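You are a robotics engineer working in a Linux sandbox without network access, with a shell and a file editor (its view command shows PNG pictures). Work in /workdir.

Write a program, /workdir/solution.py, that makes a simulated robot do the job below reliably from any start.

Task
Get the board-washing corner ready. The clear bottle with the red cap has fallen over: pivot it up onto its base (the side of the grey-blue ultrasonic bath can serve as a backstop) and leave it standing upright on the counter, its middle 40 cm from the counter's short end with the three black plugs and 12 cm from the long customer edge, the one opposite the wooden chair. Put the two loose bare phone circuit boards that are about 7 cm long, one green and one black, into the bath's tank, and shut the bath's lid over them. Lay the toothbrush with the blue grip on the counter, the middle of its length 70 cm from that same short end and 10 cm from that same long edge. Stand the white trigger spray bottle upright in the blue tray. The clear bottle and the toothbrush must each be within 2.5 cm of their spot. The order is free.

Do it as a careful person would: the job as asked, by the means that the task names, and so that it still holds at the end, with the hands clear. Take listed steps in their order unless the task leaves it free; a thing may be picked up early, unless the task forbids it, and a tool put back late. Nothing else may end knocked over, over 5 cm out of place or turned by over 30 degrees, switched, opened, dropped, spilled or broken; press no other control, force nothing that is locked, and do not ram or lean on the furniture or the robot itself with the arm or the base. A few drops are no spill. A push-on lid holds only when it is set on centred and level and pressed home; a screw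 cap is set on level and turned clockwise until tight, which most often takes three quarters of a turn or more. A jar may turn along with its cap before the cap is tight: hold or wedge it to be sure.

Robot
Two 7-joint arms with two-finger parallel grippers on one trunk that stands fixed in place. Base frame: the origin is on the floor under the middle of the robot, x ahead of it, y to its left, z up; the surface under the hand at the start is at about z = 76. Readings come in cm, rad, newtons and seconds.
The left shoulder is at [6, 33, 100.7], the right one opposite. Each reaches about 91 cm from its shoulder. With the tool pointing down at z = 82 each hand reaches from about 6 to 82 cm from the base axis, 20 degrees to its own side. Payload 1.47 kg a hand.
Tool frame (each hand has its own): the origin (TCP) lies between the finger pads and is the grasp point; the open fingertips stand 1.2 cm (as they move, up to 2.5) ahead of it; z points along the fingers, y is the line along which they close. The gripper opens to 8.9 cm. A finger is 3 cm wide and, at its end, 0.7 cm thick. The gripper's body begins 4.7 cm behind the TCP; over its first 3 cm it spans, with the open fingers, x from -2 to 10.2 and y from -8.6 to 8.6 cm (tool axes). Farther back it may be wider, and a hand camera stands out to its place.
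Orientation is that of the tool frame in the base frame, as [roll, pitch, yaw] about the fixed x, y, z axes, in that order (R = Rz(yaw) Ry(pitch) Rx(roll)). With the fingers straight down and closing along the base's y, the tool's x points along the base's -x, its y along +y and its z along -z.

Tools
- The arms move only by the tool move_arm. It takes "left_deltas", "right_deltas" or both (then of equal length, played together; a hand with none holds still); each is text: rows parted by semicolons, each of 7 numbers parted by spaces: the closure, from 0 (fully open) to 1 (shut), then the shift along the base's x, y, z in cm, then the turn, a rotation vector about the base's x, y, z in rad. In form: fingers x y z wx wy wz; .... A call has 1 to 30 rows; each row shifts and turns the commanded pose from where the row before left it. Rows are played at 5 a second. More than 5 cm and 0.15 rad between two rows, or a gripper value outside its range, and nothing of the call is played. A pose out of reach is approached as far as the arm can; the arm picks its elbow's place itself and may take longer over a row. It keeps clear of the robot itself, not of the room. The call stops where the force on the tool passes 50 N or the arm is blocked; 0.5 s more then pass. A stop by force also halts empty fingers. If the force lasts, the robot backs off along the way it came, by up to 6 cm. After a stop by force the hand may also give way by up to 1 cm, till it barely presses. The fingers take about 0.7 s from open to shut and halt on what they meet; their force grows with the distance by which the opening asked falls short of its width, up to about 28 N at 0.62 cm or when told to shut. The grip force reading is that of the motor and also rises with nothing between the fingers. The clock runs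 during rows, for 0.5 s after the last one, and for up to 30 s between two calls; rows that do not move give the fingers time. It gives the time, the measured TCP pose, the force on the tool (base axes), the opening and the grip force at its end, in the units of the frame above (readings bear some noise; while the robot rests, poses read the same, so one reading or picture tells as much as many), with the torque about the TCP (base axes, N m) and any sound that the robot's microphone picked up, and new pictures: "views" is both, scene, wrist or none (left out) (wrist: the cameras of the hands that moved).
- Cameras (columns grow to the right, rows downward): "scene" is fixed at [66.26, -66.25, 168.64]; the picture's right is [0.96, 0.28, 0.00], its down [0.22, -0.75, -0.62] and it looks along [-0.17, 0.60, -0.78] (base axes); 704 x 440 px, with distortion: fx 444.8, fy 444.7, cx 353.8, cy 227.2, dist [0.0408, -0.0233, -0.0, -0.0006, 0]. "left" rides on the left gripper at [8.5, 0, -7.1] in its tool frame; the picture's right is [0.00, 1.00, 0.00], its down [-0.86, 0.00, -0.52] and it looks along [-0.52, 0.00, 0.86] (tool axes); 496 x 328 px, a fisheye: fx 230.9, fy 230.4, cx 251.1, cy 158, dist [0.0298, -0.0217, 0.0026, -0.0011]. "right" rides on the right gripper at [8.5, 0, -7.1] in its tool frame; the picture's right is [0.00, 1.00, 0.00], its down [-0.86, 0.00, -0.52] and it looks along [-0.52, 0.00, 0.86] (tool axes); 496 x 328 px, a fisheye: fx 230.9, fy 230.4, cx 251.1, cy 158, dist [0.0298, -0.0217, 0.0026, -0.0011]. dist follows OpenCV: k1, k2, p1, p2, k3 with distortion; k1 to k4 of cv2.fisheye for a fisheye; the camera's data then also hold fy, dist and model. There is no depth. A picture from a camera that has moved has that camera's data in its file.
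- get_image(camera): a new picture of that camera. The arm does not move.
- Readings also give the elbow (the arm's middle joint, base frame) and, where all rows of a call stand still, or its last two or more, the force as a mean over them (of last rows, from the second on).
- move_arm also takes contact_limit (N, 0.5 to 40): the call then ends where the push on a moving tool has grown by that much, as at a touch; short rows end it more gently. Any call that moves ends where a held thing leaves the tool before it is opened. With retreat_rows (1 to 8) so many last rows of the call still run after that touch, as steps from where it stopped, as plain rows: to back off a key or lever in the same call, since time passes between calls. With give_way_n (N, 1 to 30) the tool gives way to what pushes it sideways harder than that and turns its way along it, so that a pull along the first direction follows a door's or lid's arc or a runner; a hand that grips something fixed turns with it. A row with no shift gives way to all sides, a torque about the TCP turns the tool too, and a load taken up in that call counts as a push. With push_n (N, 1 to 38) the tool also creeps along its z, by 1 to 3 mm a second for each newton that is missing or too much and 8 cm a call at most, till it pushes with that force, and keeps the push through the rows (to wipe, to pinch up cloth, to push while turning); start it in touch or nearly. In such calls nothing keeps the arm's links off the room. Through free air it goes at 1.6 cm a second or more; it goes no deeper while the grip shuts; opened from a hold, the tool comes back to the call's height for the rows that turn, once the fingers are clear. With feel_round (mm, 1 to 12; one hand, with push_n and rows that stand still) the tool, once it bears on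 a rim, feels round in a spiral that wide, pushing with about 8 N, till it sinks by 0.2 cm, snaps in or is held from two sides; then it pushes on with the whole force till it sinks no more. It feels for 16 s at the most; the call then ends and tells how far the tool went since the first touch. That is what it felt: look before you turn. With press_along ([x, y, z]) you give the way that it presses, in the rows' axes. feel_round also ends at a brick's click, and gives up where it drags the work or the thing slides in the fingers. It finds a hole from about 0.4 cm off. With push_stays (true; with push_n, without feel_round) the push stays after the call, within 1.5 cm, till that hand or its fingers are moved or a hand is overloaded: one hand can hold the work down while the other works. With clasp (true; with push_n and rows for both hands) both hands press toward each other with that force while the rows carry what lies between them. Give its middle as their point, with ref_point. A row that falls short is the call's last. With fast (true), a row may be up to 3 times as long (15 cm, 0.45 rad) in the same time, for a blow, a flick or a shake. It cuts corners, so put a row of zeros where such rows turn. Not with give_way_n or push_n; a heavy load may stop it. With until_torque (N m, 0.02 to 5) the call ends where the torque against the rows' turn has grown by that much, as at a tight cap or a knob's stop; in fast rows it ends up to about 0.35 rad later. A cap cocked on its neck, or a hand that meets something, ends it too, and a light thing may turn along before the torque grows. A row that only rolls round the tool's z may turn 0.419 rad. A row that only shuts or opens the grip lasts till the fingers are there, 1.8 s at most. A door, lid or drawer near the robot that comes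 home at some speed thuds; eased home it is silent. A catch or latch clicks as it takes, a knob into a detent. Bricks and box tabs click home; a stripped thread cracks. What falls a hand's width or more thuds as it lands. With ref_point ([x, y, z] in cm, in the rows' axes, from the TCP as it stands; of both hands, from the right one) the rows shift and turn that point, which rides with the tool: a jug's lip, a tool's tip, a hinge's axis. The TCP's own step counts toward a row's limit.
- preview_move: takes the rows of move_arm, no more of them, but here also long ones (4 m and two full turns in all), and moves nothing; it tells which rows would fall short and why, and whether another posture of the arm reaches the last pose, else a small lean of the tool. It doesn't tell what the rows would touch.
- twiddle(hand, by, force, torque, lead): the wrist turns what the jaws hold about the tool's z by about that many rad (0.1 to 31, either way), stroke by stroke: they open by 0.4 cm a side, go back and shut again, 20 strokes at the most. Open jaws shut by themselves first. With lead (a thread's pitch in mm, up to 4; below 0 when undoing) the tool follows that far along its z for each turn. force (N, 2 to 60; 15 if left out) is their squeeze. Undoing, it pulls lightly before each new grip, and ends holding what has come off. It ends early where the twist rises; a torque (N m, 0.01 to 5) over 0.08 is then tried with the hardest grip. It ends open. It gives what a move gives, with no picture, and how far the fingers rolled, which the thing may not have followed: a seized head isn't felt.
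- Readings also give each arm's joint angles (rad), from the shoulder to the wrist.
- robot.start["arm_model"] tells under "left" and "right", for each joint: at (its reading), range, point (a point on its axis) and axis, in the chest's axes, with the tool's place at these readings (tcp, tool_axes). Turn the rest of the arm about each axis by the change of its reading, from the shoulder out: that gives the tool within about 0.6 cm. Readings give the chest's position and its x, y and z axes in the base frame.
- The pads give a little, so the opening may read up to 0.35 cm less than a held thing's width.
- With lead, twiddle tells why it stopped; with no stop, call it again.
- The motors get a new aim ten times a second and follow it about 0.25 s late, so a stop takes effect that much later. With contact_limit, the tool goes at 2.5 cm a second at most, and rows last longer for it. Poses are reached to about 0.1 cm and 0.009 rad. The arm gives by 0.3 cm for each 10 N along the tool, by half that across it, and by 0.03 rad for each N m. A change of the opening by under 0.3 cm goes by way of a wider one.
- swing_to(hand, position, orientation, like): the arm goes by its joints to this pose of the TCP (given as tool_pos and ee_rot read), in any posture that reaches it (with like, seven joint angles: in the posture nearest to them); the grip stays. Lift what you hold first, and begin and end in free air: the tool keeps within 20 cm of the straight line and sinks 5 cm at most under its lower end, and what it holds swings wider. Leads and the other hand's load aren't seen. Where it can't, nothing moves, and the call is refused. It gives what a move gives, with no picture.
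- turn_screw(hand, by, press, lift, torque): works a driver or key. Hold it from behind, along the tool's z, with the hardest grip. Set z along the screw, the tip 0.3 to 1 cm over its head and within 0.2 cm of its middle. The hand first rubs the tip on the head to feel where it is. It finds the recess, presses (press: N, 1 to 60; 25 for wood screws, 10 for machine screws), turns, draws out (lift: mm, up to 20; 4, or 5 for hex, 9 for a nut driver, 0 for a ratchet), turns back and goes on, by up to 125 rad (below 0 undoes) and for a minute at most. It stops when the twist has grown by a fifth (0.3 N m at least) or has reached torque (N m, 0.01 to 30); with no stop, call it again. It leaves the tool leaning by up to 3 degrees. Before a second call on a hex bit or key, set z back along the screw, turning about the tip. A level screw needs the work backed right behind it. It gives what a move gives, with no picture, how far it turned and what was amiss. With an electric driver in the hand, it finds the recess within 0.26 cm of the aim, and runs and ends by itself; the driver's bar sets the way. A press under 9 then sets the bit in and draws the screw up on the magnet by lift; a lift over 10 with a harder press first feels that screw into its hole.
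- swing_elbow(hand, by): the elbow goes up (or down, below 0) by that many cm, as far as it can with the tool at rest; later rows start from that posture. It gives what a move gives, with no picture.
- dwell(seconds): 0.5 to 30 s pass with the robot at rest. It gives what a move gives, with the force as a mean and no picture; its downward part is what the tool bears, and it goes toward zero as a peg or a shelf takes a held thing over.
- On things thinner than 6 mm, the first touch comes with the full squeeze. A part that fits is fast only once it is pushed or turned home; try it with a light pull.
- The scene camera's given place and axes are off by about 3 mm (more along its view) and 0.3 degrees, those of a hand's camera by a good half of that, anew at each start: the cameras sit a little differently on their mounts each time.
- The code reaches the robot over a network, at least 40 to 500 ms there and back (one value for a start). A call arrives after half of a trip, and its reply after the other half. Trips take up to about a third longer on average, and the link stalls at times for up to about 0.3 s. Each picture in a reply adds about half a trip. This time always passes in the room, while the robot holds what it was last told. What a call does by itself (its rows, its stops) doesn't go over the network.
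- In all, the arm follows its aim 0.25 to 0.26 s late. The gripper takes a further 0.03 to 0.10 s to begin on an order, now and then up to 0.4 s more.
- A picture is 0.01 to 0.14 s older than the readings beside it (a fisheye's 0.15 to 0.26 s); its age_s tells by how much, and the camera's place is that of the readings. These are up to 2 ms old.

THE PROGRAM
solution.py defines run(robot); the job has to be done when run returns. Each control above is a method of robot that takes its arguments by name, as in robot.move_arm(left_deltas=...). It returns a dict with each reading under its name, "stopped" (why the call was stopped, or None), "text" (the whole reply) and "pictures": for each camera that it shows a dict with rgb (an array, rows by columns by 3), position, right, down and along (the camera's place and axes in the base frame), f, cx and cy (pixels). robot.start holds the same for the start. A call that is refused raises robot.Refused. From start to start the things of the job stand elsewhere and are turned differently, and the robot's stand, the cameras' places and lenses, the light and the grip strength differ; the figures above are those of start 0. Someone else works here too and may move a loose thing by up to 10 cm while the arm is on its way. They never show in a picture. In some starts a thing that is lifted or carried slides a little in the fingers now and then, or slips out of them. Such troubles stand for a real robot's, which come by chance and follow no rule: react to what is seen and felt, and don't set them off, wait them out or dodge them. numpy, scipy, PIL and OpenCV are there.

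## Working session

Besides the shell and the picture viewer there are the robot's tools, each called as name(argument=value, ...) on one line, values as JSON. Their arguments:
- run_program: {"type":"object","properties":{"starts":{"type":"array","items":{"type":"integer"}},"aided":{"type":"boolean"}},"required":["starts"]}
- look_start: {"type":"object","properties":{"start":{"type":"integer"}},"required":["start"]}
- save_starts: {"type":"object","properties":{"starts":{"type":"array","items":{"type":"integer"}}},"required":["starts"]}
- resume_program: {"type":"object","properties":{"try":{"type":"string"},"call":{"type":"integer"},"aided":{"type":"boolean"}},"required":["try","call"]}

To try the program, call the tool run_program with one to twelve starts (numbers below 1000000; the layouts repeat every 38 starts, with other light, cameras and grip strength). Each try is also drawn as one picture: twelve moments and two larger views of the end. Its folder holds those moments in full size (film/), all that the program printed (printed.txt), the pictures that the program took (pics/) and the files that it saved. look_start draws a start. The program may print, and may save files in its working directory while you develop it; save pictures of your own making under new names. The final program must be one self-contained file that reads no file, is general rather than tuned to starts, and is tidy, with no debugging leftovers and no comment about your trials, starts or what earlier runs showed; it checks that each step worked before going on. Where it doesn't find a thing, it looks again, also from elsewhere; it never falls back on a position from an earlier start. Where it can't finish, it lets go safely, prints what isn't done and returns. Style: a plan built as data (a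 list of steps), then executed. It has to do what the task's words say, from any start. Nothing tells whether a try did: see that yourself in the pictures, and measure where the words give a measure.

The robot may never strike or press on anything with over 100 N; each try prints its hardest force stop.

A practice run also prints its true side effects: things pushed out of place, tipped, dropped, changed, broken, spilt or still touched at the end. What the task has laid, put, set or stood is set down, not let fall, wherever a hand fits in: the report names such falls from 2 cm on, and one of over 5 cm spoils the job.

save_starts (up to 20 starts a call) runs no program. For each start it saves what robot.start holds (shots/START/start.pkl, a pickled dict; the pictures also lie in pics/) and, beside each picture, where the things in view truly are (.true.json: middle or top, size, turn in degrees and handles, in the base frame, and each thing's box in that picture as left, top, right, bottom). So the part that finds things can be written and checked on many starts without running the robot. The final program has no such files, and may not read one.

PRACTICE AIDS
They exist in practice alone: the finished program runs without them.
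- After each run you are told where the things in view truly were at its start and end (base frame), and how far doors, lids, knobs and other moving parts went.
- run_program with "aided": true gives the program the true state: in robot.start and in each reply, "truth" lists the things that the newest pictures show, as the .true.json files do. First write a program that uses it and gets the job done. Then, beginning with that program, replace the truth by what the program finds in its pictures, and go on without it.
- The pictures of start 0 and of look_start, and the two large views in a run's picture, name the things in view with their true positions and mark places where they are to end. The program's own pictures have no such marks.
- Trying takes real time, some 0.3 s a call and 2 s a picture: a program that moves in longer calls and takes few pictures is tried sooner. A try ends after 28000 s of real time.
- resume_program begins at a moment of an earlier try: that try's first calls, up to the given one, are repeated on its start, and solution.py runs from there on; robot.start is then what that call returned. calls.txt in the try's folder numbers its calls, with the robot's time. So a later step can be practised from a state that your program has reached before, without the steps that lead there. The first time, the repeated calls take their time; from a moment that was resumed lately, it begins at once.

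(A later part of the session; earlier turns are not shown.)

```bash
cd /workdir; ls; wc -l src/*
```

```text
dev
pics
runs
shots
solution.py
src
start0
v
  115 src/10_geometry.py
  161 src/20_shapes.py
  240 src/30_planning.py
  295 src/35_options.py
  108 src/40_rig.py
  361 src/50_vision.py
  405 src/70_job.py
   56 src/80_plan.py
 1741 total
```

```bash
cd /workdir; cat src/10_geometry.py src/20_shapes.py
```

```text
"""Get the board-washing corner ready.

PLAN, at the end of the file, lists the steps. Each step finds its thing in the pictures, searches
for a way that the arm can follow clear of everything else, looks again from close by, acts, and
checks the result. Lengths are in cm and angles in degrees unless a name says otherwise.
"""
import heapq
from collections import defaultdict
from contextlib import suppress
from dataclasses import dataclass, field
from functools import cache, partial
from itertools import product
from operator import attrgetter, itemgetter
from typing import Callable, NamedTuple

import cv2
import numpy as np
from scipy.spatial.transform import Rotation

# ------------------------------------------------------------------------------------ geometry

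X, Y, UP = np.eye(3)
TOP = 76.0                                  # height of the counter
HANDS = ("left", "right")


class Trouble(Exception):
    """A step can't go on as planned."""


def unit(vector):
    return vector / np.linalg.norm(vector, axis=-1, keepdims=True)


def turn(axis, degrees):
    return Rotation.from_rotvec(np.radians(degrees) * np.asarray(axis, float)).as_matrix()


def heading(vector):
    return np.degrees(np.arctan2(vector[1], vector[0]))


def wrapped(degrees):
    return (degrees + 180) % 360 - 180


def apart(a, b):
    """Level distance between points."""
    return np.linalg.norm((np.asarray(a) - b)[..., :2], axis=-1)


class Pose(NamedTuple):
    p: np.ndarray
    R: np.ndarray

    @property
    def yaw(self):
        return heading(self.R[:, 0])

    def at(self, local):
        return self.p + np.asarray(local, float) @ self.R.T

    def local(self, points):
        return (np.asarray(points, float) - self.p) @ self.R

    def times(self, other):
        return Pose(self.at(other.p), self.R @ other.R)

    def inverse(self):
        return Pose(-self.p @ self.R, self.R.T)

    def shifted(self, shift):
        return Pose(self.p + shift, self.R)

    def raised(self, by):
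        return self.shifted(by * UP)

    def backed(self, by):
        return self.shifted(-by * self.R[:, 2])

    def offset(self, other):
        """Shift and rotation vector (rad) that lead from this pose to the other."""
        return other.p - self.p, Rotation.from_matrix(other.R @ self.R.T).as_rotvec()

    def toward(self, other, part):
        shift, spin = self.offset(other)
        return Pose(self.p + part * shift, Rotation.from_rotvec(part * spin).as_matrix() @ self.R)

    def near(self, other, cm, degrees):
        shift, spin = self.offset(other)
        return np.linalg.norm(shift) < cm and np.linalg.norm(spin) < np.radians(degrees)


def level(point, yaw=0.0):
    """The pose of a thing that rests on the counter under the point."""
    return Pose(np.array([point[0], point[1], TOP]), turn(UP, yaw))


def downward(yaw, pitch=0.0, roll=0.0):
    """Tool axes with the camera side toward yaw; pitch leans the fingertips toward that side."""
    return turn(UP, yaw) @ turn(X, roll) @ turn(Y, -pitch) @ np.diag([1.0, -1.0, -1.0])


def between(poses, step, step_rad):
    """Positions and axes along the straight lines through the poses, without the first."""
    points, axes = [], []
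    for a, b in zip(poses, poses[1:]):
        shift, spin = a.offset(b)
        count = int(max(np.linalg.norm(shift) / step, np.linalg.norm(spin) / step_rad)) + 1
        part = np.arange(1, count + 1)[:, None] / count
        points.append(a.p + part * shift)
        axes.append(Rotation.from_rotvec(part * spin).as_matrix() @ a.R)
    return np.concatenate(points), np.concatenate(axes)


# -------------------------------------------------------------------------------------- shapes
# A shape is a list of rounded boxes (middle, half sizes of the core, radius) in a thing's frame.
# The counter's frame starts at the corner of the customer edge and the end with the plugs; its x
# leads away from the customer edge and its y off the end, so the counter lies at y < 0.

BOTTLE_SPOT = (12.0, -40.0, 0.0)
BRUSH_SPOT = (10.0, -70.0, 0.0)
BOARDS = ("green board", "black board")

CAP_HEIGHT = 19.05                          # of the cap's middle over the bottle's base
BOTTLE_RADIUS = 3.25
HEEL = 0.8                                  # rounding of the edge of the bottle's base
BOARD_LENGTH = 7.2
TANK_FLOOR = 5.3
HINGE = np.array([-5.2, 0.0, 10.1])         # the lid's, in the bath's frame
LID_OPEN = 100.0
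LID_SKIN = 0.3                              # the lid's outer face over its hinge
TRAY_FLOOR = 0.35
SHOULDERS = np.array([[6, 33, 100.7], [6, -33, 100.7]])
HEAD_HEIGHT = 25.9                          # where the sprayer's head is held


def block(low, high):
    low, high = np.array(low, float), np.array(high, float)
    return (low + high) / 2, (high - low) / 2, 0.0


def rod(low, high, radius):
    return *block(low, high)[:2], radius


def ball(middle, radius):
    return rod(middle, middle, radius)


def rim(x, y, thickness, height):
    """Four walls round the origin."""
    return [block((-x, -y, 0), (thickness - x, y, height)), block((x - thickness, -y, 0), (x, y, height)),
            block((-x, -y, 0), (x, thickness - y, height)), block((-x, y - thickness, 0), (x, y, height))]


SHAPES = {
    "counter": [block((0, -160, -30), (80, 0, 0))],
    "clutter": [block((28.6, -160, 0), (80, -46, 2.5))],            # small things lying about
    "fixtures": [block((26.4, -5.1, 0), (60, 0, 16.3)),             # socket board
                 block((24.9, -4.7, 0), (26.4, -0.8, 0.6)),         # its foot
                 block((27.6, -6.2, 5), (59, -5, 15)),              # sockets
                 block((29, -9, 7), (55, -5, 14)),                  # plugs
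                 block((31, -24, 0), (34, -4, 4)),                  # cord
                 block((48.5, -39, 0), (60, -15, 9.5)),             # warmer
                 block((42, -104, 0), (66, -86, 9)),                # soldering stand
                 block((26, -160, 0), (60, -136, 14)),              # meter and its stand
                 block((-60, -165, 0), (80, -160, 120))],           # wall
    "bath": [*rim(5.2, 7.8, 1.5, 9.8), block((-5.2, -13.6, 0), (5.2, -7.8, 7.4))],
    "lid": [block((0, -7.8, -0.2), (10.4, 7.8, 0.3)), block((8.3, -2.9, 0), (9.3, 2.9, 2.6))],
    "bottle": [rod((-1, -1, 2.3), (1, 1, 9.5), 2.2), ball((0, 0, 12.8), 2.9),
               rod((0, 0, 15.5), (0, 0, 18.8), 1.9)],
    "board": [block((-3.6, -2.2, 0), (3.6, 2.2, 0.3))],
    "brush": [rod((-8.8, 0, 0.8), (8.8, 0, 0.8), 0.8)],
    "tray": rim(8, 5, 0.5, 1.6),
    "sprayer": [rod((-2.8, -0.6, 2.3), (2.8, 0.6, 11), 2.3), rod((-1, 0, 15), (1, 0, 15), 2.4),
                rod((0, 0, 17), (0, 0, 22), 1.6), rod((-5, -0.4, 23.6), (3, 0.4, 26), 1.0),
                rod((-4.2, 0, 20.2), (-4.2, 0, 23), 0.7)],
    "robot": [block((-15, -48, 66), (17, 48, 75)), rod((-12, 0, 75), (-12, 0, 200), 4),
              *(rod(shoulder - 25 * UP, shoulder, 6.5) for shoulder in SHOULDERS)],
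}
SHAPES.update(dict.fromkeys(BOARDS, SHAPES["board"]))

WIDEST = 8.9
PAD_RADIUS = 0.38
LENS = np.array([8.5, 0, -7.1])             # the hand's camera in the tool frame
CLEAR_RAY = np.array([-0.39, 0, 0.92])      # a line of sight that passes the fingers
PALM = [rod((-1.1, -4.2, -9.3), (2.0, 4.2, -5.7), 1.0), rod((-1.1, -2.2, -13.5), (1.3, 2.2, -11.5), 2.6),
        rod((0, 0, -23), (0, 0, -17), 4.4), rod((-5.35, -1.7, -11.65), (-5.35, 1.7, -8.65), 0.35),
        ball((9.3, 0, -8.3), 1.9), ball((7, 0, -10.2), 0.9), ball((5.3, 0, -11.4), 0.9)]


def spheres(shape, pose=None):
    """Rows of x, y, z, radius that fill the shape."""
    rows = []
    for middle, half, radius in shape:
        ticks = [np.linspace(-h, h, int(np.ceil(h / 1.25)) + 1) for h in half]
        rows += [(*(middle + offset), radius) for offset in product(*ticks)]
    rows = np.array(rows)
    if pose is not None:
        rows[:, :3] = pose.at(rows[:, :3])
    return rows


def fingertip(opening):
    """How far the fingertips stand ahead of the TCP."""
    return np.interp(opening, [0, 1.8, 3.6, 4.9, 6.2, 7.6, 8.9], [2.45, 2.5, 2.44, 2.3, 2.08, 1.71, 1.24])


def mirrored(rows):
    return np.vstack([rows, rows * [1, -1, 1, 1]])


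@cache
def finger_spheres(opening):
    y, z = opening / 2, fingertip(opening)
    return mirrored(spheres([rod((-1.17, y + PAD_RADIUS, z - 3.7), (1.17, y + PAD_RADIUS, z - PAD_RADIUS), PAD_RADIUS),
                             rod((-0.6, y + 0.85, z - 3.4), (0.6, y + 0.85, z - 1.4), 0.42)]))


@cache
def palm_spheres(opening):
    y, z = opening / 2, fingertip(opening)
    links = [rod((-0.7, y + 0.7, z - 4.7), (0.7, y + 0.7, z - 4.7), 0.8),
             rod((-0.5, y + 2.0, z - 6.2), (0.5, y + 2.0, z - 6.2), 0.85),
             ball((0, y + 3.3, z - 8.0), 0.95), ball((0, y / 2 + 4.2, z / 2 - 8.5), 0.9)]
    return np.vstack([mirrored(spheres(links)), spheres(PALM)])


def underside(rows, axes):
    """Height of the lowest point of spheres in the tool frame, over the TCP."""
    return np.min(rows[:, :3] @ axes[2] - rows[:, 3])


def resting(point, axes, opening):
    """The tool pose whose fingertips stand astride the point, their lowest corner at its height."""
    corner = np.array([-1.17 * np.tanh(15 * axes[2, 0]), 0, fingertip(opening) - PAD_RADIUS])
    place = point - axes @ corner
    place[2] = point[2] - underside(finger_spheres(opening), axes)
    return Pose(place, axes)


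def lid_pose(bath, degrees):
    return bath.times(Pose(HINGE, turn(Y, -degrees)))


class Solids:
    """The shapes of things at their poses, ready for distance queries."""

    def __init__(self, poses):
        boxes = [(name, pose, *box) for name, pose in poses.items() for box in SHAPES[name]]
        self.names = np.array([box[0] for box in boxes])
        self.axes = np.array([pose.R for _, pose, *_ in boxes])
        self.middles = np.array([pose.at(middle) for _, pose, middle, *_ in boxes])
        self.halves = np.array([box[3] for box in boxes])
        self.radii = np.array([box[4] for box in boxes])

    def gaps(self, points, without=(), within=12.0):
        """Distance from each point to the nearest solid, at most `within`."""
        flat = points.reshape(-1, 3)
        extents = np.einsum("mij,mj->mi", np.abs(self.axes), self.halves) + self.radii[:, None] + within
        close = ((self.middles + extents > flat.min(0)) & (self.middles - extents < flat.max(0))).all(1)
        least = np.full(len(flat), within)
        for i in np.flatnonzero(close & ~np.isin(self.names, without)):
            x, y, z = np.abs(self.axes[i].T @ (flat - self.middles[i]).T) - self.halves[i][:, None]
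            outside = np.sqrt(np.maximum(x, 0) ** 2 + np.maximum(y, 0) ** 2 + np.maximum(z, 0) ** 2)
            inside = np.minimum(np.maximum(np.maximum(x, y), z), 0)
            least = np.minimum(least, outside + inside - self.radii[i])
        return least.reshape(points.shape[:-1])

    def clearance(self, rows, points, axes, without):
        """Least distance of spheres in the tool frame as the tool runs through the poses."""
        middles = points[:, None] + rows[:, :3] @ axes.transpose(0, 2, 1)
        return np.min(self.gaps(middles, without, within=8.0) - rows[:, 3])
```

```bash
cd /workdir; cat src/30_planning.py src/40_rig.py
```

```text
# ------------------------------------------------------------------------------------ planning

SAFE_HEIGHT = TOP + 38.0                    # the TCP clears everything on the counter here
LEAST_GAP = 0.15


class Arm:
    """Kinematics of one arm, for many postures at once."""

    def __init__(self, model, chest):
        self.zero = np.array(model["at"])
        self.low, self.high = np.array(model["range"]).T
        self.points = chest.at(model["point"])
        self.axes = unit(np.array(model["axis"]) @ chest.R.T)
        self.tool = chest.times(Pose(np.array(model["tcp"]), np.array(model["tool_axes"]).T))
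        self.cross = np.array([np.cross(np.eye(3), axis) for axis in self.axes])
        self.shoulder, elbow, wrist = self.points[[0, 3, 4]]
        self.span = np.linalg.norm(elbow - self.shoulder) + np.linalg.norm(wrist - elbow)
        self.wrist = self.tool.local(wrist)

    def forward(self, joints):
        """TCP, tool axes, and a point and the axis of each joint."""
        angle = (joints - self.zero)[..., None, None]
        turns = np.eye(3) + np.sin(angle) * self.cross + (1 - np.cos(angle)) * (self.cross @ self.cross)
        R, shift = np.tile(np.eye(3), (len(joints), 1, 1)), 0.0
        points, axes = np.empty((2, len(joints), 7, 3))
        for j in range(7):
            points[:, j], axes[:, j] = R @ self.points[j] + shift, R @ self.axes[j]
            R = R @ turns[:, j]
            shift = points[:, j] - R @ self.points[j]
        return R @ self.tool.p + shift, R @ self.tool.R, points, axes

    def solve(self, joints, point, tool_axes, rounds):
        """Least joint motion toward a pose, as the arm itself makes it; also tells which arrived."""
        for _ in range(rounds):
            tcp, R, points, axes = self.forward(joints)
            spin = Rotation.from_matrix(tool_axes @ R.transpose(0, 2, 1)).as_rotvec()
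            error = np.hstack([(point - tcp) / 30, spin])
            J = np.concatenate([np.cross(axes, tcp[:, None] - points) / 30, axes], 2)
            step = (J @ np.linalg.solve(J.transpose(0, 2, 1) @ J + 3e-4 * np.eye(6), error[..., None]))[..., 0]
            joints = joints + step / np.maximum(1, np.abs(step).max(1, keepdims=True) / 0.4)
        return joints, np.linalg.norm(error, axis=1) < 0.005

    def reaches(self, pose):
        x, y, z = pose.local(self.shoulder)
        return np.hypot(np.hypot(x, y) - np.hypot(*self.wrist[:2]), z - self.wrist[2]) < self.span - 0.3

    def postures(self, pose):
        """Elbow-up postures that reach the pose."""
        facing = np.radians(heading(pose.p - self.shoulder)) * self.axes[0, 2]
        seeds = np.array([[facing + swivel, 0.2, -swivel, 1.6, 0, 1.3, roll]
                          for swivel in (-0.9, 0, 0.9) for roll in (-2.1, 0, 2.1)])
        joints, arrived = self.solve(seeds, pose.p, pose.R, 20)
        return (joints[arrived] + np.pi) % (2 * np.pi) - np.pi

    def comfort(self, joints, solids, without, cramped):
        """Above zero where a posture is usable, and higher the more room it leaves."""
        margin, most_folded, least_bent = (0.1, 2.92, -1.0) if cramped else (0.2, 2.68, 0.35)
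        to_limit = np.minimum(joints - self.low, self.high - joints).min(1) - margin
        elbow = np.minimum(joints[:, 3] - 0.62, most_folded - joints[:, 3]) * 4
        wrist = np.minimum(joints[:, 5] - least_bent, 2.75 - joints[:, 5]) * 2
        points = self.forward(joints)[2]
        forearm = np.linspace(points[:, 3], points[:, 4], 8)[1:]
        room = (solids.gaps(forearm, without).min(0) - 7) / 5
        elbow_up = (points[:, 3, 2] - self.shoulder[2] + 2) / 25
        return np.min([to_limit, elbow, wrist, room, elbow_up], axis=0)

    def above(self, pose):
        """A pose at the safe height near this one, from which the arm can swing."""
        out = (pose.p - self.shoulder) * [1, 1, 0]
        place = self.shoulder + unit(out) * np.clip(np.linalg.norm(out), 30, 52)
        lean = np.cross(pose.R[:, 2], -UP)
        upright = Rotation.from_rotvec(lean * max(0, 1 - 0.3 / (np.linalg.norm(lean) + 1e-9))).as_matrix()
        return Pose(np.array([place[0], place[1], SAFE_HEIGHT]), upright @ pose.R)


@dataclass
class Leg:
    """A stretch of motion in straight lines through poses."""
    poses: list
    opening: float
    touches: tuple = ()                     # things that the fingers and the load may touch
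    carries: str = ""                       # the thing in the hand
    load: np.ndarray = None                 # its spheres in the tool frame
    room: float = 1.5                       # clearance wished for
    grip: tuple = None                      # how the fingers shut at its end
    onward: Callable = None                 # the ways to go on from a pose with the thing held

    def clearance(self, start, solids):
        points, axes = between([start, *self.poses], 1.5, 0.1)
        front = finger_spheres(self.opening)
        if self.load is not None:
            front = np.vstack([front, self.load])
        return min(solids.clearance(front, points, axes, (self.carries, "counter", *self.touches)),
                   solids.clearance(palm_spheres(self.opening), points, axes, (self.carries,)))


@dataclass
class Option:
    """One way to do a stage of a step; `then` yields the ways to do the next stage."""
    cost: float
    legs: dict
    then: Callable = None

    @property
    def poses(self):
        return [pose for leg in self.legs.values() for pose in leg.poses]


@dataclass
class Route:
    """Track of postures through some legs; each row of the arrays is one way to begin."""
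    joints: np.ndarray
    comfort: np.ndarray
    first: np.ndarray                       # the posture to swing to, or NaN to go on from here
    legs: dict = field(default_factory=dict)
    hand: str = ""

    def extended(self, arm, poses, rate):
        joints, comfort, trail = self.joints, self.comfort, []
        if not len(joints):
            return self
        for point, axes in zip(*between(poses, 4.0, 0.2)):
            after, arrived = arm.solve(joints, point, axes, 4)
            comfort = np.where(arrived & (np.abs(after - joints).max(1) < 0.7), comfort, -1)
            joints = after
            trail.append(after)
            if comfort.max() < 0:
                break
        comfort = np.minimum(comfort, rate(np.vstack(trail)).reshape(len(trail), -1).min(0))
        usable = comfort > 0
        return Route(joints[usable], comfort[usable], self.first[usable], self.legs, self.hand)

    @property
    def poses(self):
        return [pose for leg in self.legs.values() for pose in leg.poses]

    @property
    def swing(self):
        """The posture to swing to first, or None if the arm can go on from where it is."""
        direct = np.isnan(self.first[:, 0])
        twisted = np.abs(np.nan_to_num(self.first[:, 2]))
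        best = np.argmax(np.minimum(self.comfort, 0.6) + 0.45 * direct - 0.1 * twisted)
        return None if direct[best] else self.first[best]


class Planner:
    """Searches options, cheapest first, for one that an arm can follow clear of everything."""

    def __init__(self, arms, poses, joints, solids, approve=lambda route: True):
        self.arms, self.poses, self.joints, self.solids, self.approve = arms, poses, joints, solids, approve
        self.effort = 0                     # tracks that may still be tried
        self.cramped = False                # whether postures near the joints' ends will do

    def fresh(self, options, avoid=()):
        """A route for either hand, which may begin with a swing; `avoid` holds hands with first poses."""
        entries = [(self.strain(hand, option.poses[0]), hand, option) for option in options for hand in HANDS
                   if not any(hand == other and option.poses[0].near(pose, 2.5, 10) for other, pose in avoid)]
        return self.search(lambda: self.cheapest(entries, self.lead_in))

    def onward(self, options, hand):
        """A route that goes straight on from where the hand is."""
        options = list(options)
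        return self.search(lambda: self.follow_up(options, self.here(hand), self.poses[hand]))

    def search(self, plan):
        for cramped in (False, True):
            self.cramped, self.effort = cramped, 600
            if route := plan():
                return route
        return None

    def track(self, route, poses, carried=()):
        arm = self.arms[route.hand]
        return route.extended(arm, poses, lambda joints: arm.comfort(joints, self.solids, carried, self.cramped))

    def follow_up(self, options, route, end):
        return self.cheapest([(0, route.hand, option) for option in options], lambda *_: route, end)

    def here(self, hand):
        return Route(self.joints[hand][None], np.ones(1), np.full((1, 7), np.nan), hand=hand)

    def strain(self, hand, start):
        """Favours the nearer arm, and a way that begins where the hand already is."""
        return 0.1 * abs(apart(start.p, self.arms[hand].shoulder) - 45) - 1.5 * start.near(self.poses[hand], 12, 25)

    def lead_in(self, hand, option):
        """The ways to reach the option's first pose: straight from here, or from a swing above it."""
        arm, leg = self.arms[hand], option.legs["look"]
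        start, high = leg.poses[0], arm.above(leg.poses[0])
        postures = arm.postures(high)
        swung = Route(postures, np.ones(len(postures)), postures, hand=hand)
        ways = [(self.here(hand), self.poses[hand]), (swung, high)]
        needed = min(2.5, leg.clearance(start, self.solids) - 0.5)
        routes = [self.track(route, [origin, start]) for route, origin in ways
                  if leg.clearance(origin, self.solids) > needed]
        if routes:
            return Route(*(np.concatenate([getattr(route, name) for route in routes])
                           for name in ("joints", "comfort", "first")), hand=hand)
        return None

    def penalty(self, option, start):
        """The cost of passing close to things, or None if the option would touch one."""
        total = 0.0
        for leg in option.legs.values():
            gap = leg.clearance(start, self.solids)
            if gap < LEAST_GAP:
                return None
            total += 6 * max(0, leg.room - gap)
            start = leg.poses[-1]
        return total

    def cheapest(self, entries, begin, end=None):
        queue = [(extra + option.cost, i, False, hand, option) for i, (extra, hand, option) in enumerate(entries)]
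        heapq.heapify(queue)
        while queue and self.effort > 0:
            cost, i, weighed, hand, option = heapq.heappop(queue)
            arm, poses = self.arms[hand], option.poses
            start = poses[0] if end is None else end
            if not weighed:
                penalty = self.penalty(option, start) if all(map(arm.reaches, poses)) else None
                if penalty is not None:
                    heapq.heappush(queue, (cost + penalty, i, True, hand, option))
                continue
            self.effort -= 1
            route = begin(hand, option)
            carried = tuple(leg.carries for leg in option.legs.values())
            route = route and self.track(route, [start, *poses], carried)
            if not route or not len(route.joints):
                continue
            route.legs = {**route.legs, **option.legs}
            if option.then:
                route = self.follow_up(option.then(), route, poses[-1])
            elif not self.approve(route):
                route, self.effort = None, self.effort - 60
            if route:
                return route
        return None


# ----------------------------------------------------------------------------------- the robot


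class Rig:
    """The robot, commanded by poses."""

    def __init__(self, robot):
        self.robot, self.readings = robot, dict(robot.start)
        chest = Pose(np.array(robot.start["chest position"]), np.array(robot.start["chest axes"]).T)
        self.arms = {hand: Arm(robot.start["arm_model"][hand], chest) for hand in HANDS}
        self.opening = dict.fromkeys(HANDS, WIDEST)

    def call(self, control, **arguments):
        try:
            return getattr(self.robot, control)(**arguments)
        except self.robot.Refused as refusal:
            raise Trouble(f"{control} was refused: {refusal}") from refusal

    def read(self, hand, name):
        return np.array(self.readings[f"{hand}_{name}"], float)

    def pose(self, hand):
        return Pose(self.read(hand, "tool_pos"), Rotation.from_euler("xyz", self.read(hand, "ee_rot")).as_matrix())

    def holds(self, hand, grip):
        return abs(self.read(hand, "grip_width") - grip.width) < 0.55

    def load(self, hand):
        """The weight that the hand bears at rest."""
        return -self.play(hand, np.zeros((3, 6)))[f"{hand}_mean force"][2]

    def rows(self, hand, steps, openings):
        rows = np.column_stack([np.clip(1 - np.array(openings) / WIDEST, 0, 1), steps])
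        return {f"{hand}_deltas": "; ".join(" ".join(f"{value:.4f}" for value in row) for row in rows)}

    def play(self, hand, steps, openings=None, **options):
        """Plays rows of shift and turn, with the opening kept or given for each row."""
        openings = openings or [self.opening[hand]] * len(steps)
        self.opening[hand] = openings[-1]
        reply = self.call("move_arm", **self.rows(hand, steps, openings), **options)
        self.readings.update(reply)
        return reply

    def can_follow(self, route):
        poses = [self.pose(route.hand), *route.poses]
        steps = [np.concatenate(a.offset(b)) for a, b in zip(poses, poses[1:])]
        reply = self.call("preview_move", **self.rows(route.hand, steps, [self.opening[route.hand]] * len(steps)))
        return "would fall short" not in reply["text"]

    def move(self, hand, poses, pace=3.0, limit=None):
        """Follows straight lines through the poses; with a force limit, tells whether a touch ended it."""
        start = self.pose(hand)
        points, axes = between([start, *poses], pace, min(0.12, 0.07 * pace))
        before = np.concatenate([[start.R], axes[:-1]])
        spins = Rotation.from_matrix(axes @ before.transpose(0, 2, 1)).as_rotvec()
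        steps = np.vstack([np.hstack([np.diff(points, axis=0, prepend=[start.p]), spins]), np.zeros(6)])
        guard = {"contact_limit": limit} if limit else {}
        for first in range(0, len(steps), 30):
            stopped = self.play(hand, steps[first:first + 30], **guard)["stopped"]
            if stopped and limit and "as was asked" in stopped:
                return True
            if stopped:
                raise Trouble(f"the {hand} arm {stopped}")
        if not self.pose(hand).near(poses[-1], 1.2, 5):
            raise Trouble(f"the {hand} arm fell short of its pose")
        return False

    def swing(self, hand, pose, posture):
        angles = Rotation.from_matrix(pose.R).as_euler("xyz")
        reply = self.call("swing_to", hand=hand, position=pose.p.tolist(), orientation=angles.tolist(),
                          like=posture.tolist())
        self.readings.update(reply)
        if reply["stopped"]:
            raise Trouble(f"the {hand} arm {reply['stopped']}")

    def open(self, hand, opening):
        if abs(opening - self.opening[hand]) > 0.05:
            self.play(hand, np.zeros((2, 6)), [opening] * 2)

    def squeeze(self, hand, grip):
        """Shuts the fingers on a thing; the hand draws back as much as the fingertips advance."""
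        openings = np.linspace(self.opening[hand], grip.width, 4)
        steps = np.zeros((6, 6))
        if grip.on_counter:
            steps[:3, :3] = -np.diff(fingertip(openings))[:, None] * self.pose(hand).R[:, 2] + grip.press / 3 * -UP
        self.play(hand, steps, [*openings[1:], *[max(0.0, grip.width - 1.2)] * 3])

    def body(self):
        """Spheres that fill both arms and hands."""
        rows = []
        for hand, arm in self.arms.items():
            joints = arm.forward(self.read(hand, "joint angles")[None])[2][0]
            links = np.vstack([np.linspace(a, b, 10) for a, b in zip(joints[[0, 3, 4]], joints[[3, 4, 6]])])
            opening = round(float(self.read(hand, "grip_width")), 1)
            gripper = np.vstack([finger_spheres(opening), palm_spheres(opening)])
            gripper[:, :3] = self.pose(hand).at(gripper[:, :3])
            rows += [np.column_stack([links, np.full(len(links), 5.5)]), gripper]
        return np.vstack(rows)

    def views(self):
        return [View(picture, self.body()) for picture in self.readings["pictures"].values()]

    def look(self, hand):
        """Lets the hand come to rest and takes pictures from it and from the scene camera."""
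        self.play(hand, np.zeros((2, 6)), views="both")
        return self.views()
```

```bash
cd /workdir; cat src/35_options.py
```

```text
# ------------------------------------------------------------------------- ways to do each step


class Grip(NamedTuple):
    opening: float                          # while the fingers come and go
    width: float                            # of the thing between them
    on_counter: bool = False                # the fingertips feel for the counter first
    press: float = 0.0                      # and stay pressed to it by this much
    weight: float = 0.0                     # N, of a thing that is heavy enough to be felt


BRUSH_GRIP = Grip(3.2, 1.35, True, -0.1)
END_GRIP = Grip(8.55, BOARD_LENGTH, True, 0.12)
SIDE_GRIP = Grip(6.0, 4.4, True, 0.08)
CAP_GRIP = Grip(6.4, 3.45, weight=2.6)
HEAD_GRIP = Grip(6.4, 2.45, weight=8.2)
LID_OPENING = 8.45
LOOK_BACK = 9.0
HOP = 15.0                                  # a low carry rises this far before its goal
LEANS = (0, 15, -15, 30, -30)


def leaning(yaws, pitches=LEANS, rolls=(0,)):
    """Tool axes to choose from, each with its cost."""
    return [(0.03 * abs(pitch) + 0.15 * abs(roll), downward(yaw, pitch, roll))
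            for yaw, pitch, roll in product(yaws, pitches, rolls)]


def both_ways(yaw):
    return yaw, yaw + 180


def views_of(point, yaws, pitches):
    """High poses from which a hand's camera has the point in clear view; the first ones are preferred."""
    for (i, yaw), (j, pitch) in product(enumerate(yaws), enumerate(pitches)):
        axes = downward(yaw, pitch)
        ray, lens = axes @ CLEAR_RAY, axes @ LENS
        place = point - lens + ray * (SAFE_HEIGHT + lens[2] - point[2]) / ray[2]
        yield Option(0.2 * i + 0.7 * j, {"look": Leg([Pose(place, axes)], WIDEST)})


def top_views(point, counter):
    return views_of(point, counter.yaw + np.array([0, 30, -30, 70, -70]), (23, 35, 10, 48))


def side_views(sprayer):
    return views_of(sprayer.at((0, 0, 20)), sprayer.yaw + np.array([90, -90, 55, -55, 125, -125]), (55, -9))


def tank_views(bath):
    for pitch in (0, 14, 24):
        yield Option(0.05 * pitch, {"look": Leg([Pose(bath.at((0, 0, 27)), downward(bath.yaw, pitch))], WIDEST)})


def ways_up(arm, pose, opening):
    for back, rise in ((0, 0), (0, 5), (5, 0), (0, 12), (5, 8), (0, 20)):
        poses = [pose.backed(back).raised(rise), arm.above(pose)]
        yield Option(0.01 * (back + rise), {"rise": Leg(poses, opening, room=3.0)})


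def way_back(name, grip, held, trail, solids):
    """The trail from its end back to where the held thing could be set down, and the pose for that."""
    way, first = [trail[-1], *map(Pose, *between(trail[::-1], 2.0, 0.1))], trail[0]
    for i, pose in enumerate(way):
        down = pose.raised(first.p[2] - pose.p[2])
        if np.allclose(pose.R[2], first.R[2], atol=0.05) and holding(name, grip, held)([down]).clearance(pose, solids) > 0.8:
            return way[:i + 1], down
    return way, first


def picks(name, thing, grip, grasps, then):
    """Take hold of a thing; `then(held, grasp)` yields what follows, given its pose in the tool frame."""
    for cost, grasp in grasps:
        follow = partial(then, grasp.inverse().times(thing))
        for extra, look in ((0, grasp.backed(LOOK_BACK)), (0.5, grasp.raised(LOOK_BACK))):
            legs = {"look": Leg([look], grip.opening),
                    "reach": Leg([grasp], grip.opening, (name, "clutter"), room=0.8, grip=grip, onward=follow)}
            yield Option(cost + extra, legs, partial(follow, grasp))


def holding(name, grip, held):
    return partial(Leg, opening=grip.width, carries=name, load=spheres(SHAPES[name], held))


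def puts(name, grip, goals, heights, held, start, touches=(), room=1.5, vias=((),)):
    """Carry a held thing and set it down at one of the goals.

    Its underside keeps one of the heights over the counter, and the last of them near the goal.
    """
    def at_height(pose, height):
        return pose.raised(TOP + height - pose.times(held).p[2])

    laden = holding(name, grip, held)
    for (cost, goal), via, height in product(goals, vias, heights):
        end = goal.times(held.inverse())
        lifted = at_height(start, max(height, start.times(held).p[2] - TOP))
        way = [lifted, *(lifted.shifted((point - lifted.at(held.p)) * [1, 1, 0]) for point in via)]
        if height < heights[-1]:
            near = way[-1].toward(at_height(end, height), 1 - HOP / max(HOP, apart(way[-1].p, end.p)))
            way += [near, at_height(near, heights[-1])]
        yield Option(cost + len(via) + 1.5 * (height - heights[0]) + 0.4 * np.linalg.norm(start.offset(end)[1]), {
            "lift": laden(way[:1], touches=(*BOARDS, "tray", "clutter"), room=0.3),
            "carry": laden([*way[1:], at_height(end, heights[-1])], room=min(room, 1.0)),
            "lower": laden([end], touches=touches, room=room),
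            "leave": Leg([end.raised(6)], grip.opening, touches, carries=name, room=0)})


def free_places(things, name):
    """Places on the customer side, with their distances to the nearest other thing."""
    places = things["counter"].at([(x, y, 0) for x in range(6, 23, 4) for y in range(-60, -5, 4)])
    return places, Solids(things).gaps(places + UP, ("counter", name), within=20.0)


def brush_options(things):
    brush, counter = things["brush"], things["counter"]
    goals = [(np.hypot(*shift) * 2, level(counter.at(np.add(BRUSH_SPOT, (*shift, 0))), brush.yaw + spin))
             for spin in (0, 20, -20, 45, -45, 70, -70, 90, -90)
             for shift in ((0, 0), (-1.2, 0), (1.2, 0), (0, 1.2), (0, -1.2))]
    grasps = [(cost, resting(level(brush.at((-2.3, 0, 0))).p, axes, BRUSH_GRIP.opening))
              for cost, axes in leaning(both_ways(brush.yaw), (*LEANS, 42, -42), (0, 8, -8))]
    return picks("brush", brush, BRUSH_GRIP, grasps, partial(puts, "brush", BRUSH_GRIP, goals, (4.0,)))


def face_up(board):
    """The turn that tells which face of a board lies up."""
    return Pose(np.zeros(3), turn(X, 180 * (board.R[2, 2] < 0)))


def tank_puts(things, name, held, start):
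    """Carry a board over the open lid, leaning the hand as far as the reach needs, and down into the tank."""
    bath, laden = things["bath"], holding(name, END_GRIP, held)
    lifted = start.raised(TOP + 23 - start.times(held).p[2])
    for (tilt, lean), x, yaw in product(((0, 0), (0, 14), (3, 17), (5, 19), (7, 21)), (0.2, 0.6, 1.0), (90, -90)):
        goal = Pose(np.array([x, 0, TANK_FLOOR + 0.04 * tilt]), turn(Y, -tilt) @ turn(UP, yaw))
        end = bath.times(goal).times(face_up(things[name])).times(held.inverse())
        over, inside = (Pose(end.p + height * UP, turn(bath.R[:, 1], -degrees) @ end.R)
                        for height, degrees in ((18.5, lean - tilt), (6, (lean - tilt) / 5)))
        yield Option(0.05 * lean + 0.5 * x + 0.4 * np.linalg.norm(start.offset(end)[1]), {
            "lift": laden([lifted], touches=BOARDS, room=0.3),
            "carry": laden([over]),
            "lower": laden([inside, end], touches=BOARDS, room=0.8),
            "leave": Leg([inside, over], END_GRIP.opening, BOARDS, room=0)})


def end_grasp(board, axes):
    return resting(level(board.p).p + 0.6 * unit(axes[:, 0] * [1, 1, 0]), axes, END_GRIP.opening)


def tank_options(things, name):
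    """Hold a board by its ends, the one grip that fits into the tank."""
    board = things[name]
    grasps = [(4 * cost, end_grasp(board, axes)) for cost, axes in leaning(both_ways(board.yaw + 90), (0, 7, -7))]
    return picks(name, board, END_GRIP, grasps, partial(tank_puts, things, name))


def roomy_places(things, name):
    """Places, with their costs, where a board could be held by its ends; the nearest and freest first."""
    solids, found = Solids(things), []
    for place, gap in zip(*free_places(things, name)):
        grasp = end_grasp(level(place), downward(things["bath"].yaw))
        room = min(gap - 4, Leg([grasp], END_GRIP.opening, carries=name).clearance(grasp.raised(23), solids))
        cramped = 2 * max(0, 3.5 - room) + max(0, 38 - apart(SHOULDERS, place).min())
        if room > 1:
            found.append((0.05 * apart(place, things[name].p) + cramped, place))
    return sorted(found, key=itemgetter(0))


def shift_options(things, name):
    """Hold a board in any way and lay it where there is room to hold it by its ends."""
    board = things[name]
    goals = [(cost, level(place, things["bath"].yaw + spin).times(face_up(board)))
             for cost, place in roomy_places(things, name)[:4] for spin in (90, -90, 60, -60, 120, -120)]
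    for grip, across, points in ((SIDE_GRIP, 0, ((-0.8, 0, 0), (-2.4, 0, 0), (0.6, 0, 0))), (END_GRIP, 90, ((0, -0.7, 0),))):
        grasps = [(2 * cost + 0.5 * rank, resting(level(board.at(point)).p, axes, grip.opening))
                  for cost, axes in leaning(both_ways(board.yaw + across), (*LEANS, 42, -42))
                  for rank, point in enumerate(points)]
        yield from picks(name, board, grip, grasps, partial(puts, name, grip, goals, (1.2,)))


def drags(places, board, name, start):
    laden = holding(name, Grip(0, 0), start.inverse().times(board))
    for cost, place in places:
        end = start.shifted(place - level(board.p).p)
        path = [start.shifted(0.25 * (end.p - start.p)), end]
        yield Option(cost, {"free": laden(path[:1], touches=(*BOARDS, "bath", "bottle", "fixtures"), room=0),
                            "drag": laden(path[1:], touches=BOARDS, room=0.5),
                            "leave": Leg([end.backed(LOOK_BACK)], 0, BOARDS, room=0)})


def drag_options(things, name):
    """Slide a board that can't be held to a roomy place, with the shut fingers pressed on top of it."""
    board, places = things[name], roomy_places(things, name)[:12]
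    others = [things[other].p for other in BOARDS if other != name and other in things]
    for u, (cost, axes) in product((-0.3, -2.2, 1.6), leaning(range(0, 360, 30), (0, 20, -20, 35, -35, 48, -48))):
        point = level(board.at((u, -0.3, 0))).p + 0.35 * UP
        start = resting(point, axes, 0)
        crowded = sum(max(0, 5 - apart(point, other)) for other in others)
        yield Option(cost + 0.3 * abs(u) + crowded, {
            "look": Leg([start.backed(LOOK_BACK)], SIDE_GRIP.opening),
            "reach": Leg([start], 0, BOARDS, room=0.8)}, partial(drags, places, board, name, start))


def on_heel(foot, yaw, degrees):
    """The bottle, its cap toward yaw, rolled up so far on the edge of its base."""
    heel = level(foot, yaw).at((-HEEL * np.radians(degrees), 0, HEEL))
    axes = turn(UP, yaw) @ turn(Y, 90 - degrees)
    return Pose(heel - axes @ (BOTTLE_RADIUS - HEEL, 0, HEEL), axes)


def pivots(things, held, grasp):
    """Pivot the bottle on the edge of its base, which slides clear of the open lid meanwhile.

    The bottle may also turn about that edge on its way up, to keep the wrist within reach.
    """
    bottle, laden = things["bottle"], holding("bottle", CAP_GRIP, held)
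    yaw = heading(bottle.R[:, 2])
    foot = level(bottle.at((0, 0, HEEL)), yaw)
    for back, aside, spin in product((0, 4, 8, 11), (0, 4, -4), (0, 45, -45, 75, -75, 100, -100)):
        arc = [on_heel(foot.at(np.array([back, aside, 0]) * min(1, degrees / 65) ** 0.7),
                       yaw + spin * (degrees / 92) ** 2, degrees) for degrees in np.linspace(0, 92, 22)[1:]]
        if min(things["counter"].local(arc[-1].p)[:2] * (1, -1)) < 6:
            continue
        on_board = sum(apart(arc[-1].p, things[name].p) < 5.5 for name in BOARDS if name in things)
        poses = [pose.times(held.inverse()) for pose in arc]
        yield Option(0.1 * back + 0.2 * abs(aside) + 0.01 * abs(spin) + on_board, {
            "raise": laden(poses[:3], touches=("bath", "tray", *BOARDS), room=0.5),
            "pivot": laden(poses[3:], touches=BOARDS),
            "leave": Leg([poses[-1].raised(7)], CAP_GRIP.opening, carries="bottle")})


def pivot_options(things):
    bottle = things["bottle"]
    cap, yaw = bottle.at((0, 0, CAP_HEIGHT)), heading(-bottle.R[:, 2])
    tools = [(0.03 * abs(slope - 66), axes) for slope in (44, 55, 66, 77, 88)
             for axes in (downward(yaw, 90 - slope), downward(yaw + 180, slope - 90))]
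    grasps = [(cost, Pose(cap, axes).backed(0.5)) for cost, axes in tools]
    return picks("bottle", bottle, CAP_GRIP, grasps, partial(pivots, things))


def bottle_options(things, places):
    """Move the standing bottle, just clear of the counter, to one of the places, each with its cost."""
    bottle, counter = things["bottle"], things["counter"]
    goals = [(cost, level(place, bottle.yaw + spin)) for cost, place in places for spin in (0, 30, -30)]
    vias = [()] + [(counter.at((x, counter.local(end)[1], 0)),) for x in (6, 13, 20) for end in (bottle.p, places[0][1])]
    grasps = [(cost, Pose(bottle.at((0, 0, CAP_HEIGHT + 0.6)), axes))
              for cost, axes in leaning(range(0, 360, 30), (0, 20, -20))]
    return picks("bottle", bottle, CAP_GRIP, grasps,
                 partial(puts, "bottle", CAP_GRIP, goals, (0.9,), room=0.5, vias=vias))


def spot_options(things):
    shifts = ((0, 0, 0), (-1.2, 0, 0), (1.2, 0, 0), (0, 1.2, 0), (0, -1.2, 0))
    return bottle_options(things, [(2 * np.linalg.norm(shift), things["counter"].at(np.add(BOTTLE_SPOT, shift)))
                                   for shift in shifts])


def aside_options(things, boards):
    """Stand the bottle where it leaves room round the boards."""
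    spot = things["counter"].at(BOTTLE_SPOT)
    places = [(0.1 * apart(place, spot) + sum(max(0, 17 - apart(place, things[name].p)) for name in boards), place)
              for place, gap in zip(*free_places(things, "bottle")) if gap > 5]
    return bottle_options(things, sorted(places, key=lambda entry: entry[0])[:8]) if places else []


def lid_options(things):
    """Push the lid along its arc with the fingertips, one on each side of its handle."""
    bath = things["bath"]
    for pitch, (yaw, side) in product((30, 22, 40, 50), ((bath.yaw, 1), (bath.yaw + 180, -1))):
        axes = downward(yaw, side * pitch)
        lids = [lid_pose(bath, degrees) for degrees in np.linspace(LID_OPEN, 0, 21)]
        arc = [lid.times(resting(np.array([7.5, 0, LID_SKIN]), lid.R.T @ axes, LID_OPENING)) for lid in lids]
        before = arc[0].shifted(2.5 * lids[0].R[:, 2])
        yield Option(0.04 * abs(pitch - 30) + (side < 0), {
            "look": Leg([before.backed(LOOK_BACK)], LID_OPENING),
            "reach": Leg([before], LID_OPENING, room=0.5),
            "push": Leg(arc, LID_OPENING, ("bath",), carries="lid"),
            "leave": Leg([arc[-1].backed(LOOK_BACK)], LID_OPENING, ("bath",), carries="lid")})


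def tray_puts(things, held, start):
    tray, counter = things["tray"], things["counter"]
    goals = [(0.1 * abs(spin) + abs(u), level(tray.at((u, 0, 0)), yaw + spin).raised(TRAY_FLOOR))
             for yaw in both_ways(tray.yaw) for spin in (0, 10, -10) for u in (0, 1, -1)]
    vias = [()] + [(counter.at((x, counter.local(end)[1], 0)),) for x in (6, 20, 30) for end in (start.p, tray.p)]
    return puts("sprayer", HEAD_GRIP, goals, (0.9, 3.0), held, start, ("tray", "clutter"), room=0.8, vias=vias)


def sprayer_options(things):
    """Hold the head from above, best with the camera on the side from which it sees the nozzle."""
    sprayer = things["sprayer"]
    grasps = [(cost + 1.5 * (axes[:, 0] @ sprayer.R[:, 0] > 0), Pose(sprayer.at((0, 0, HEAD_HEIGHT)), axes))
              for cost, axes in leaning(both_ways(sprayer.yaw))]
    return picks("sprayer", sprayer, HEAD_GRIP, grasps, partial(tray_puts, things))
```

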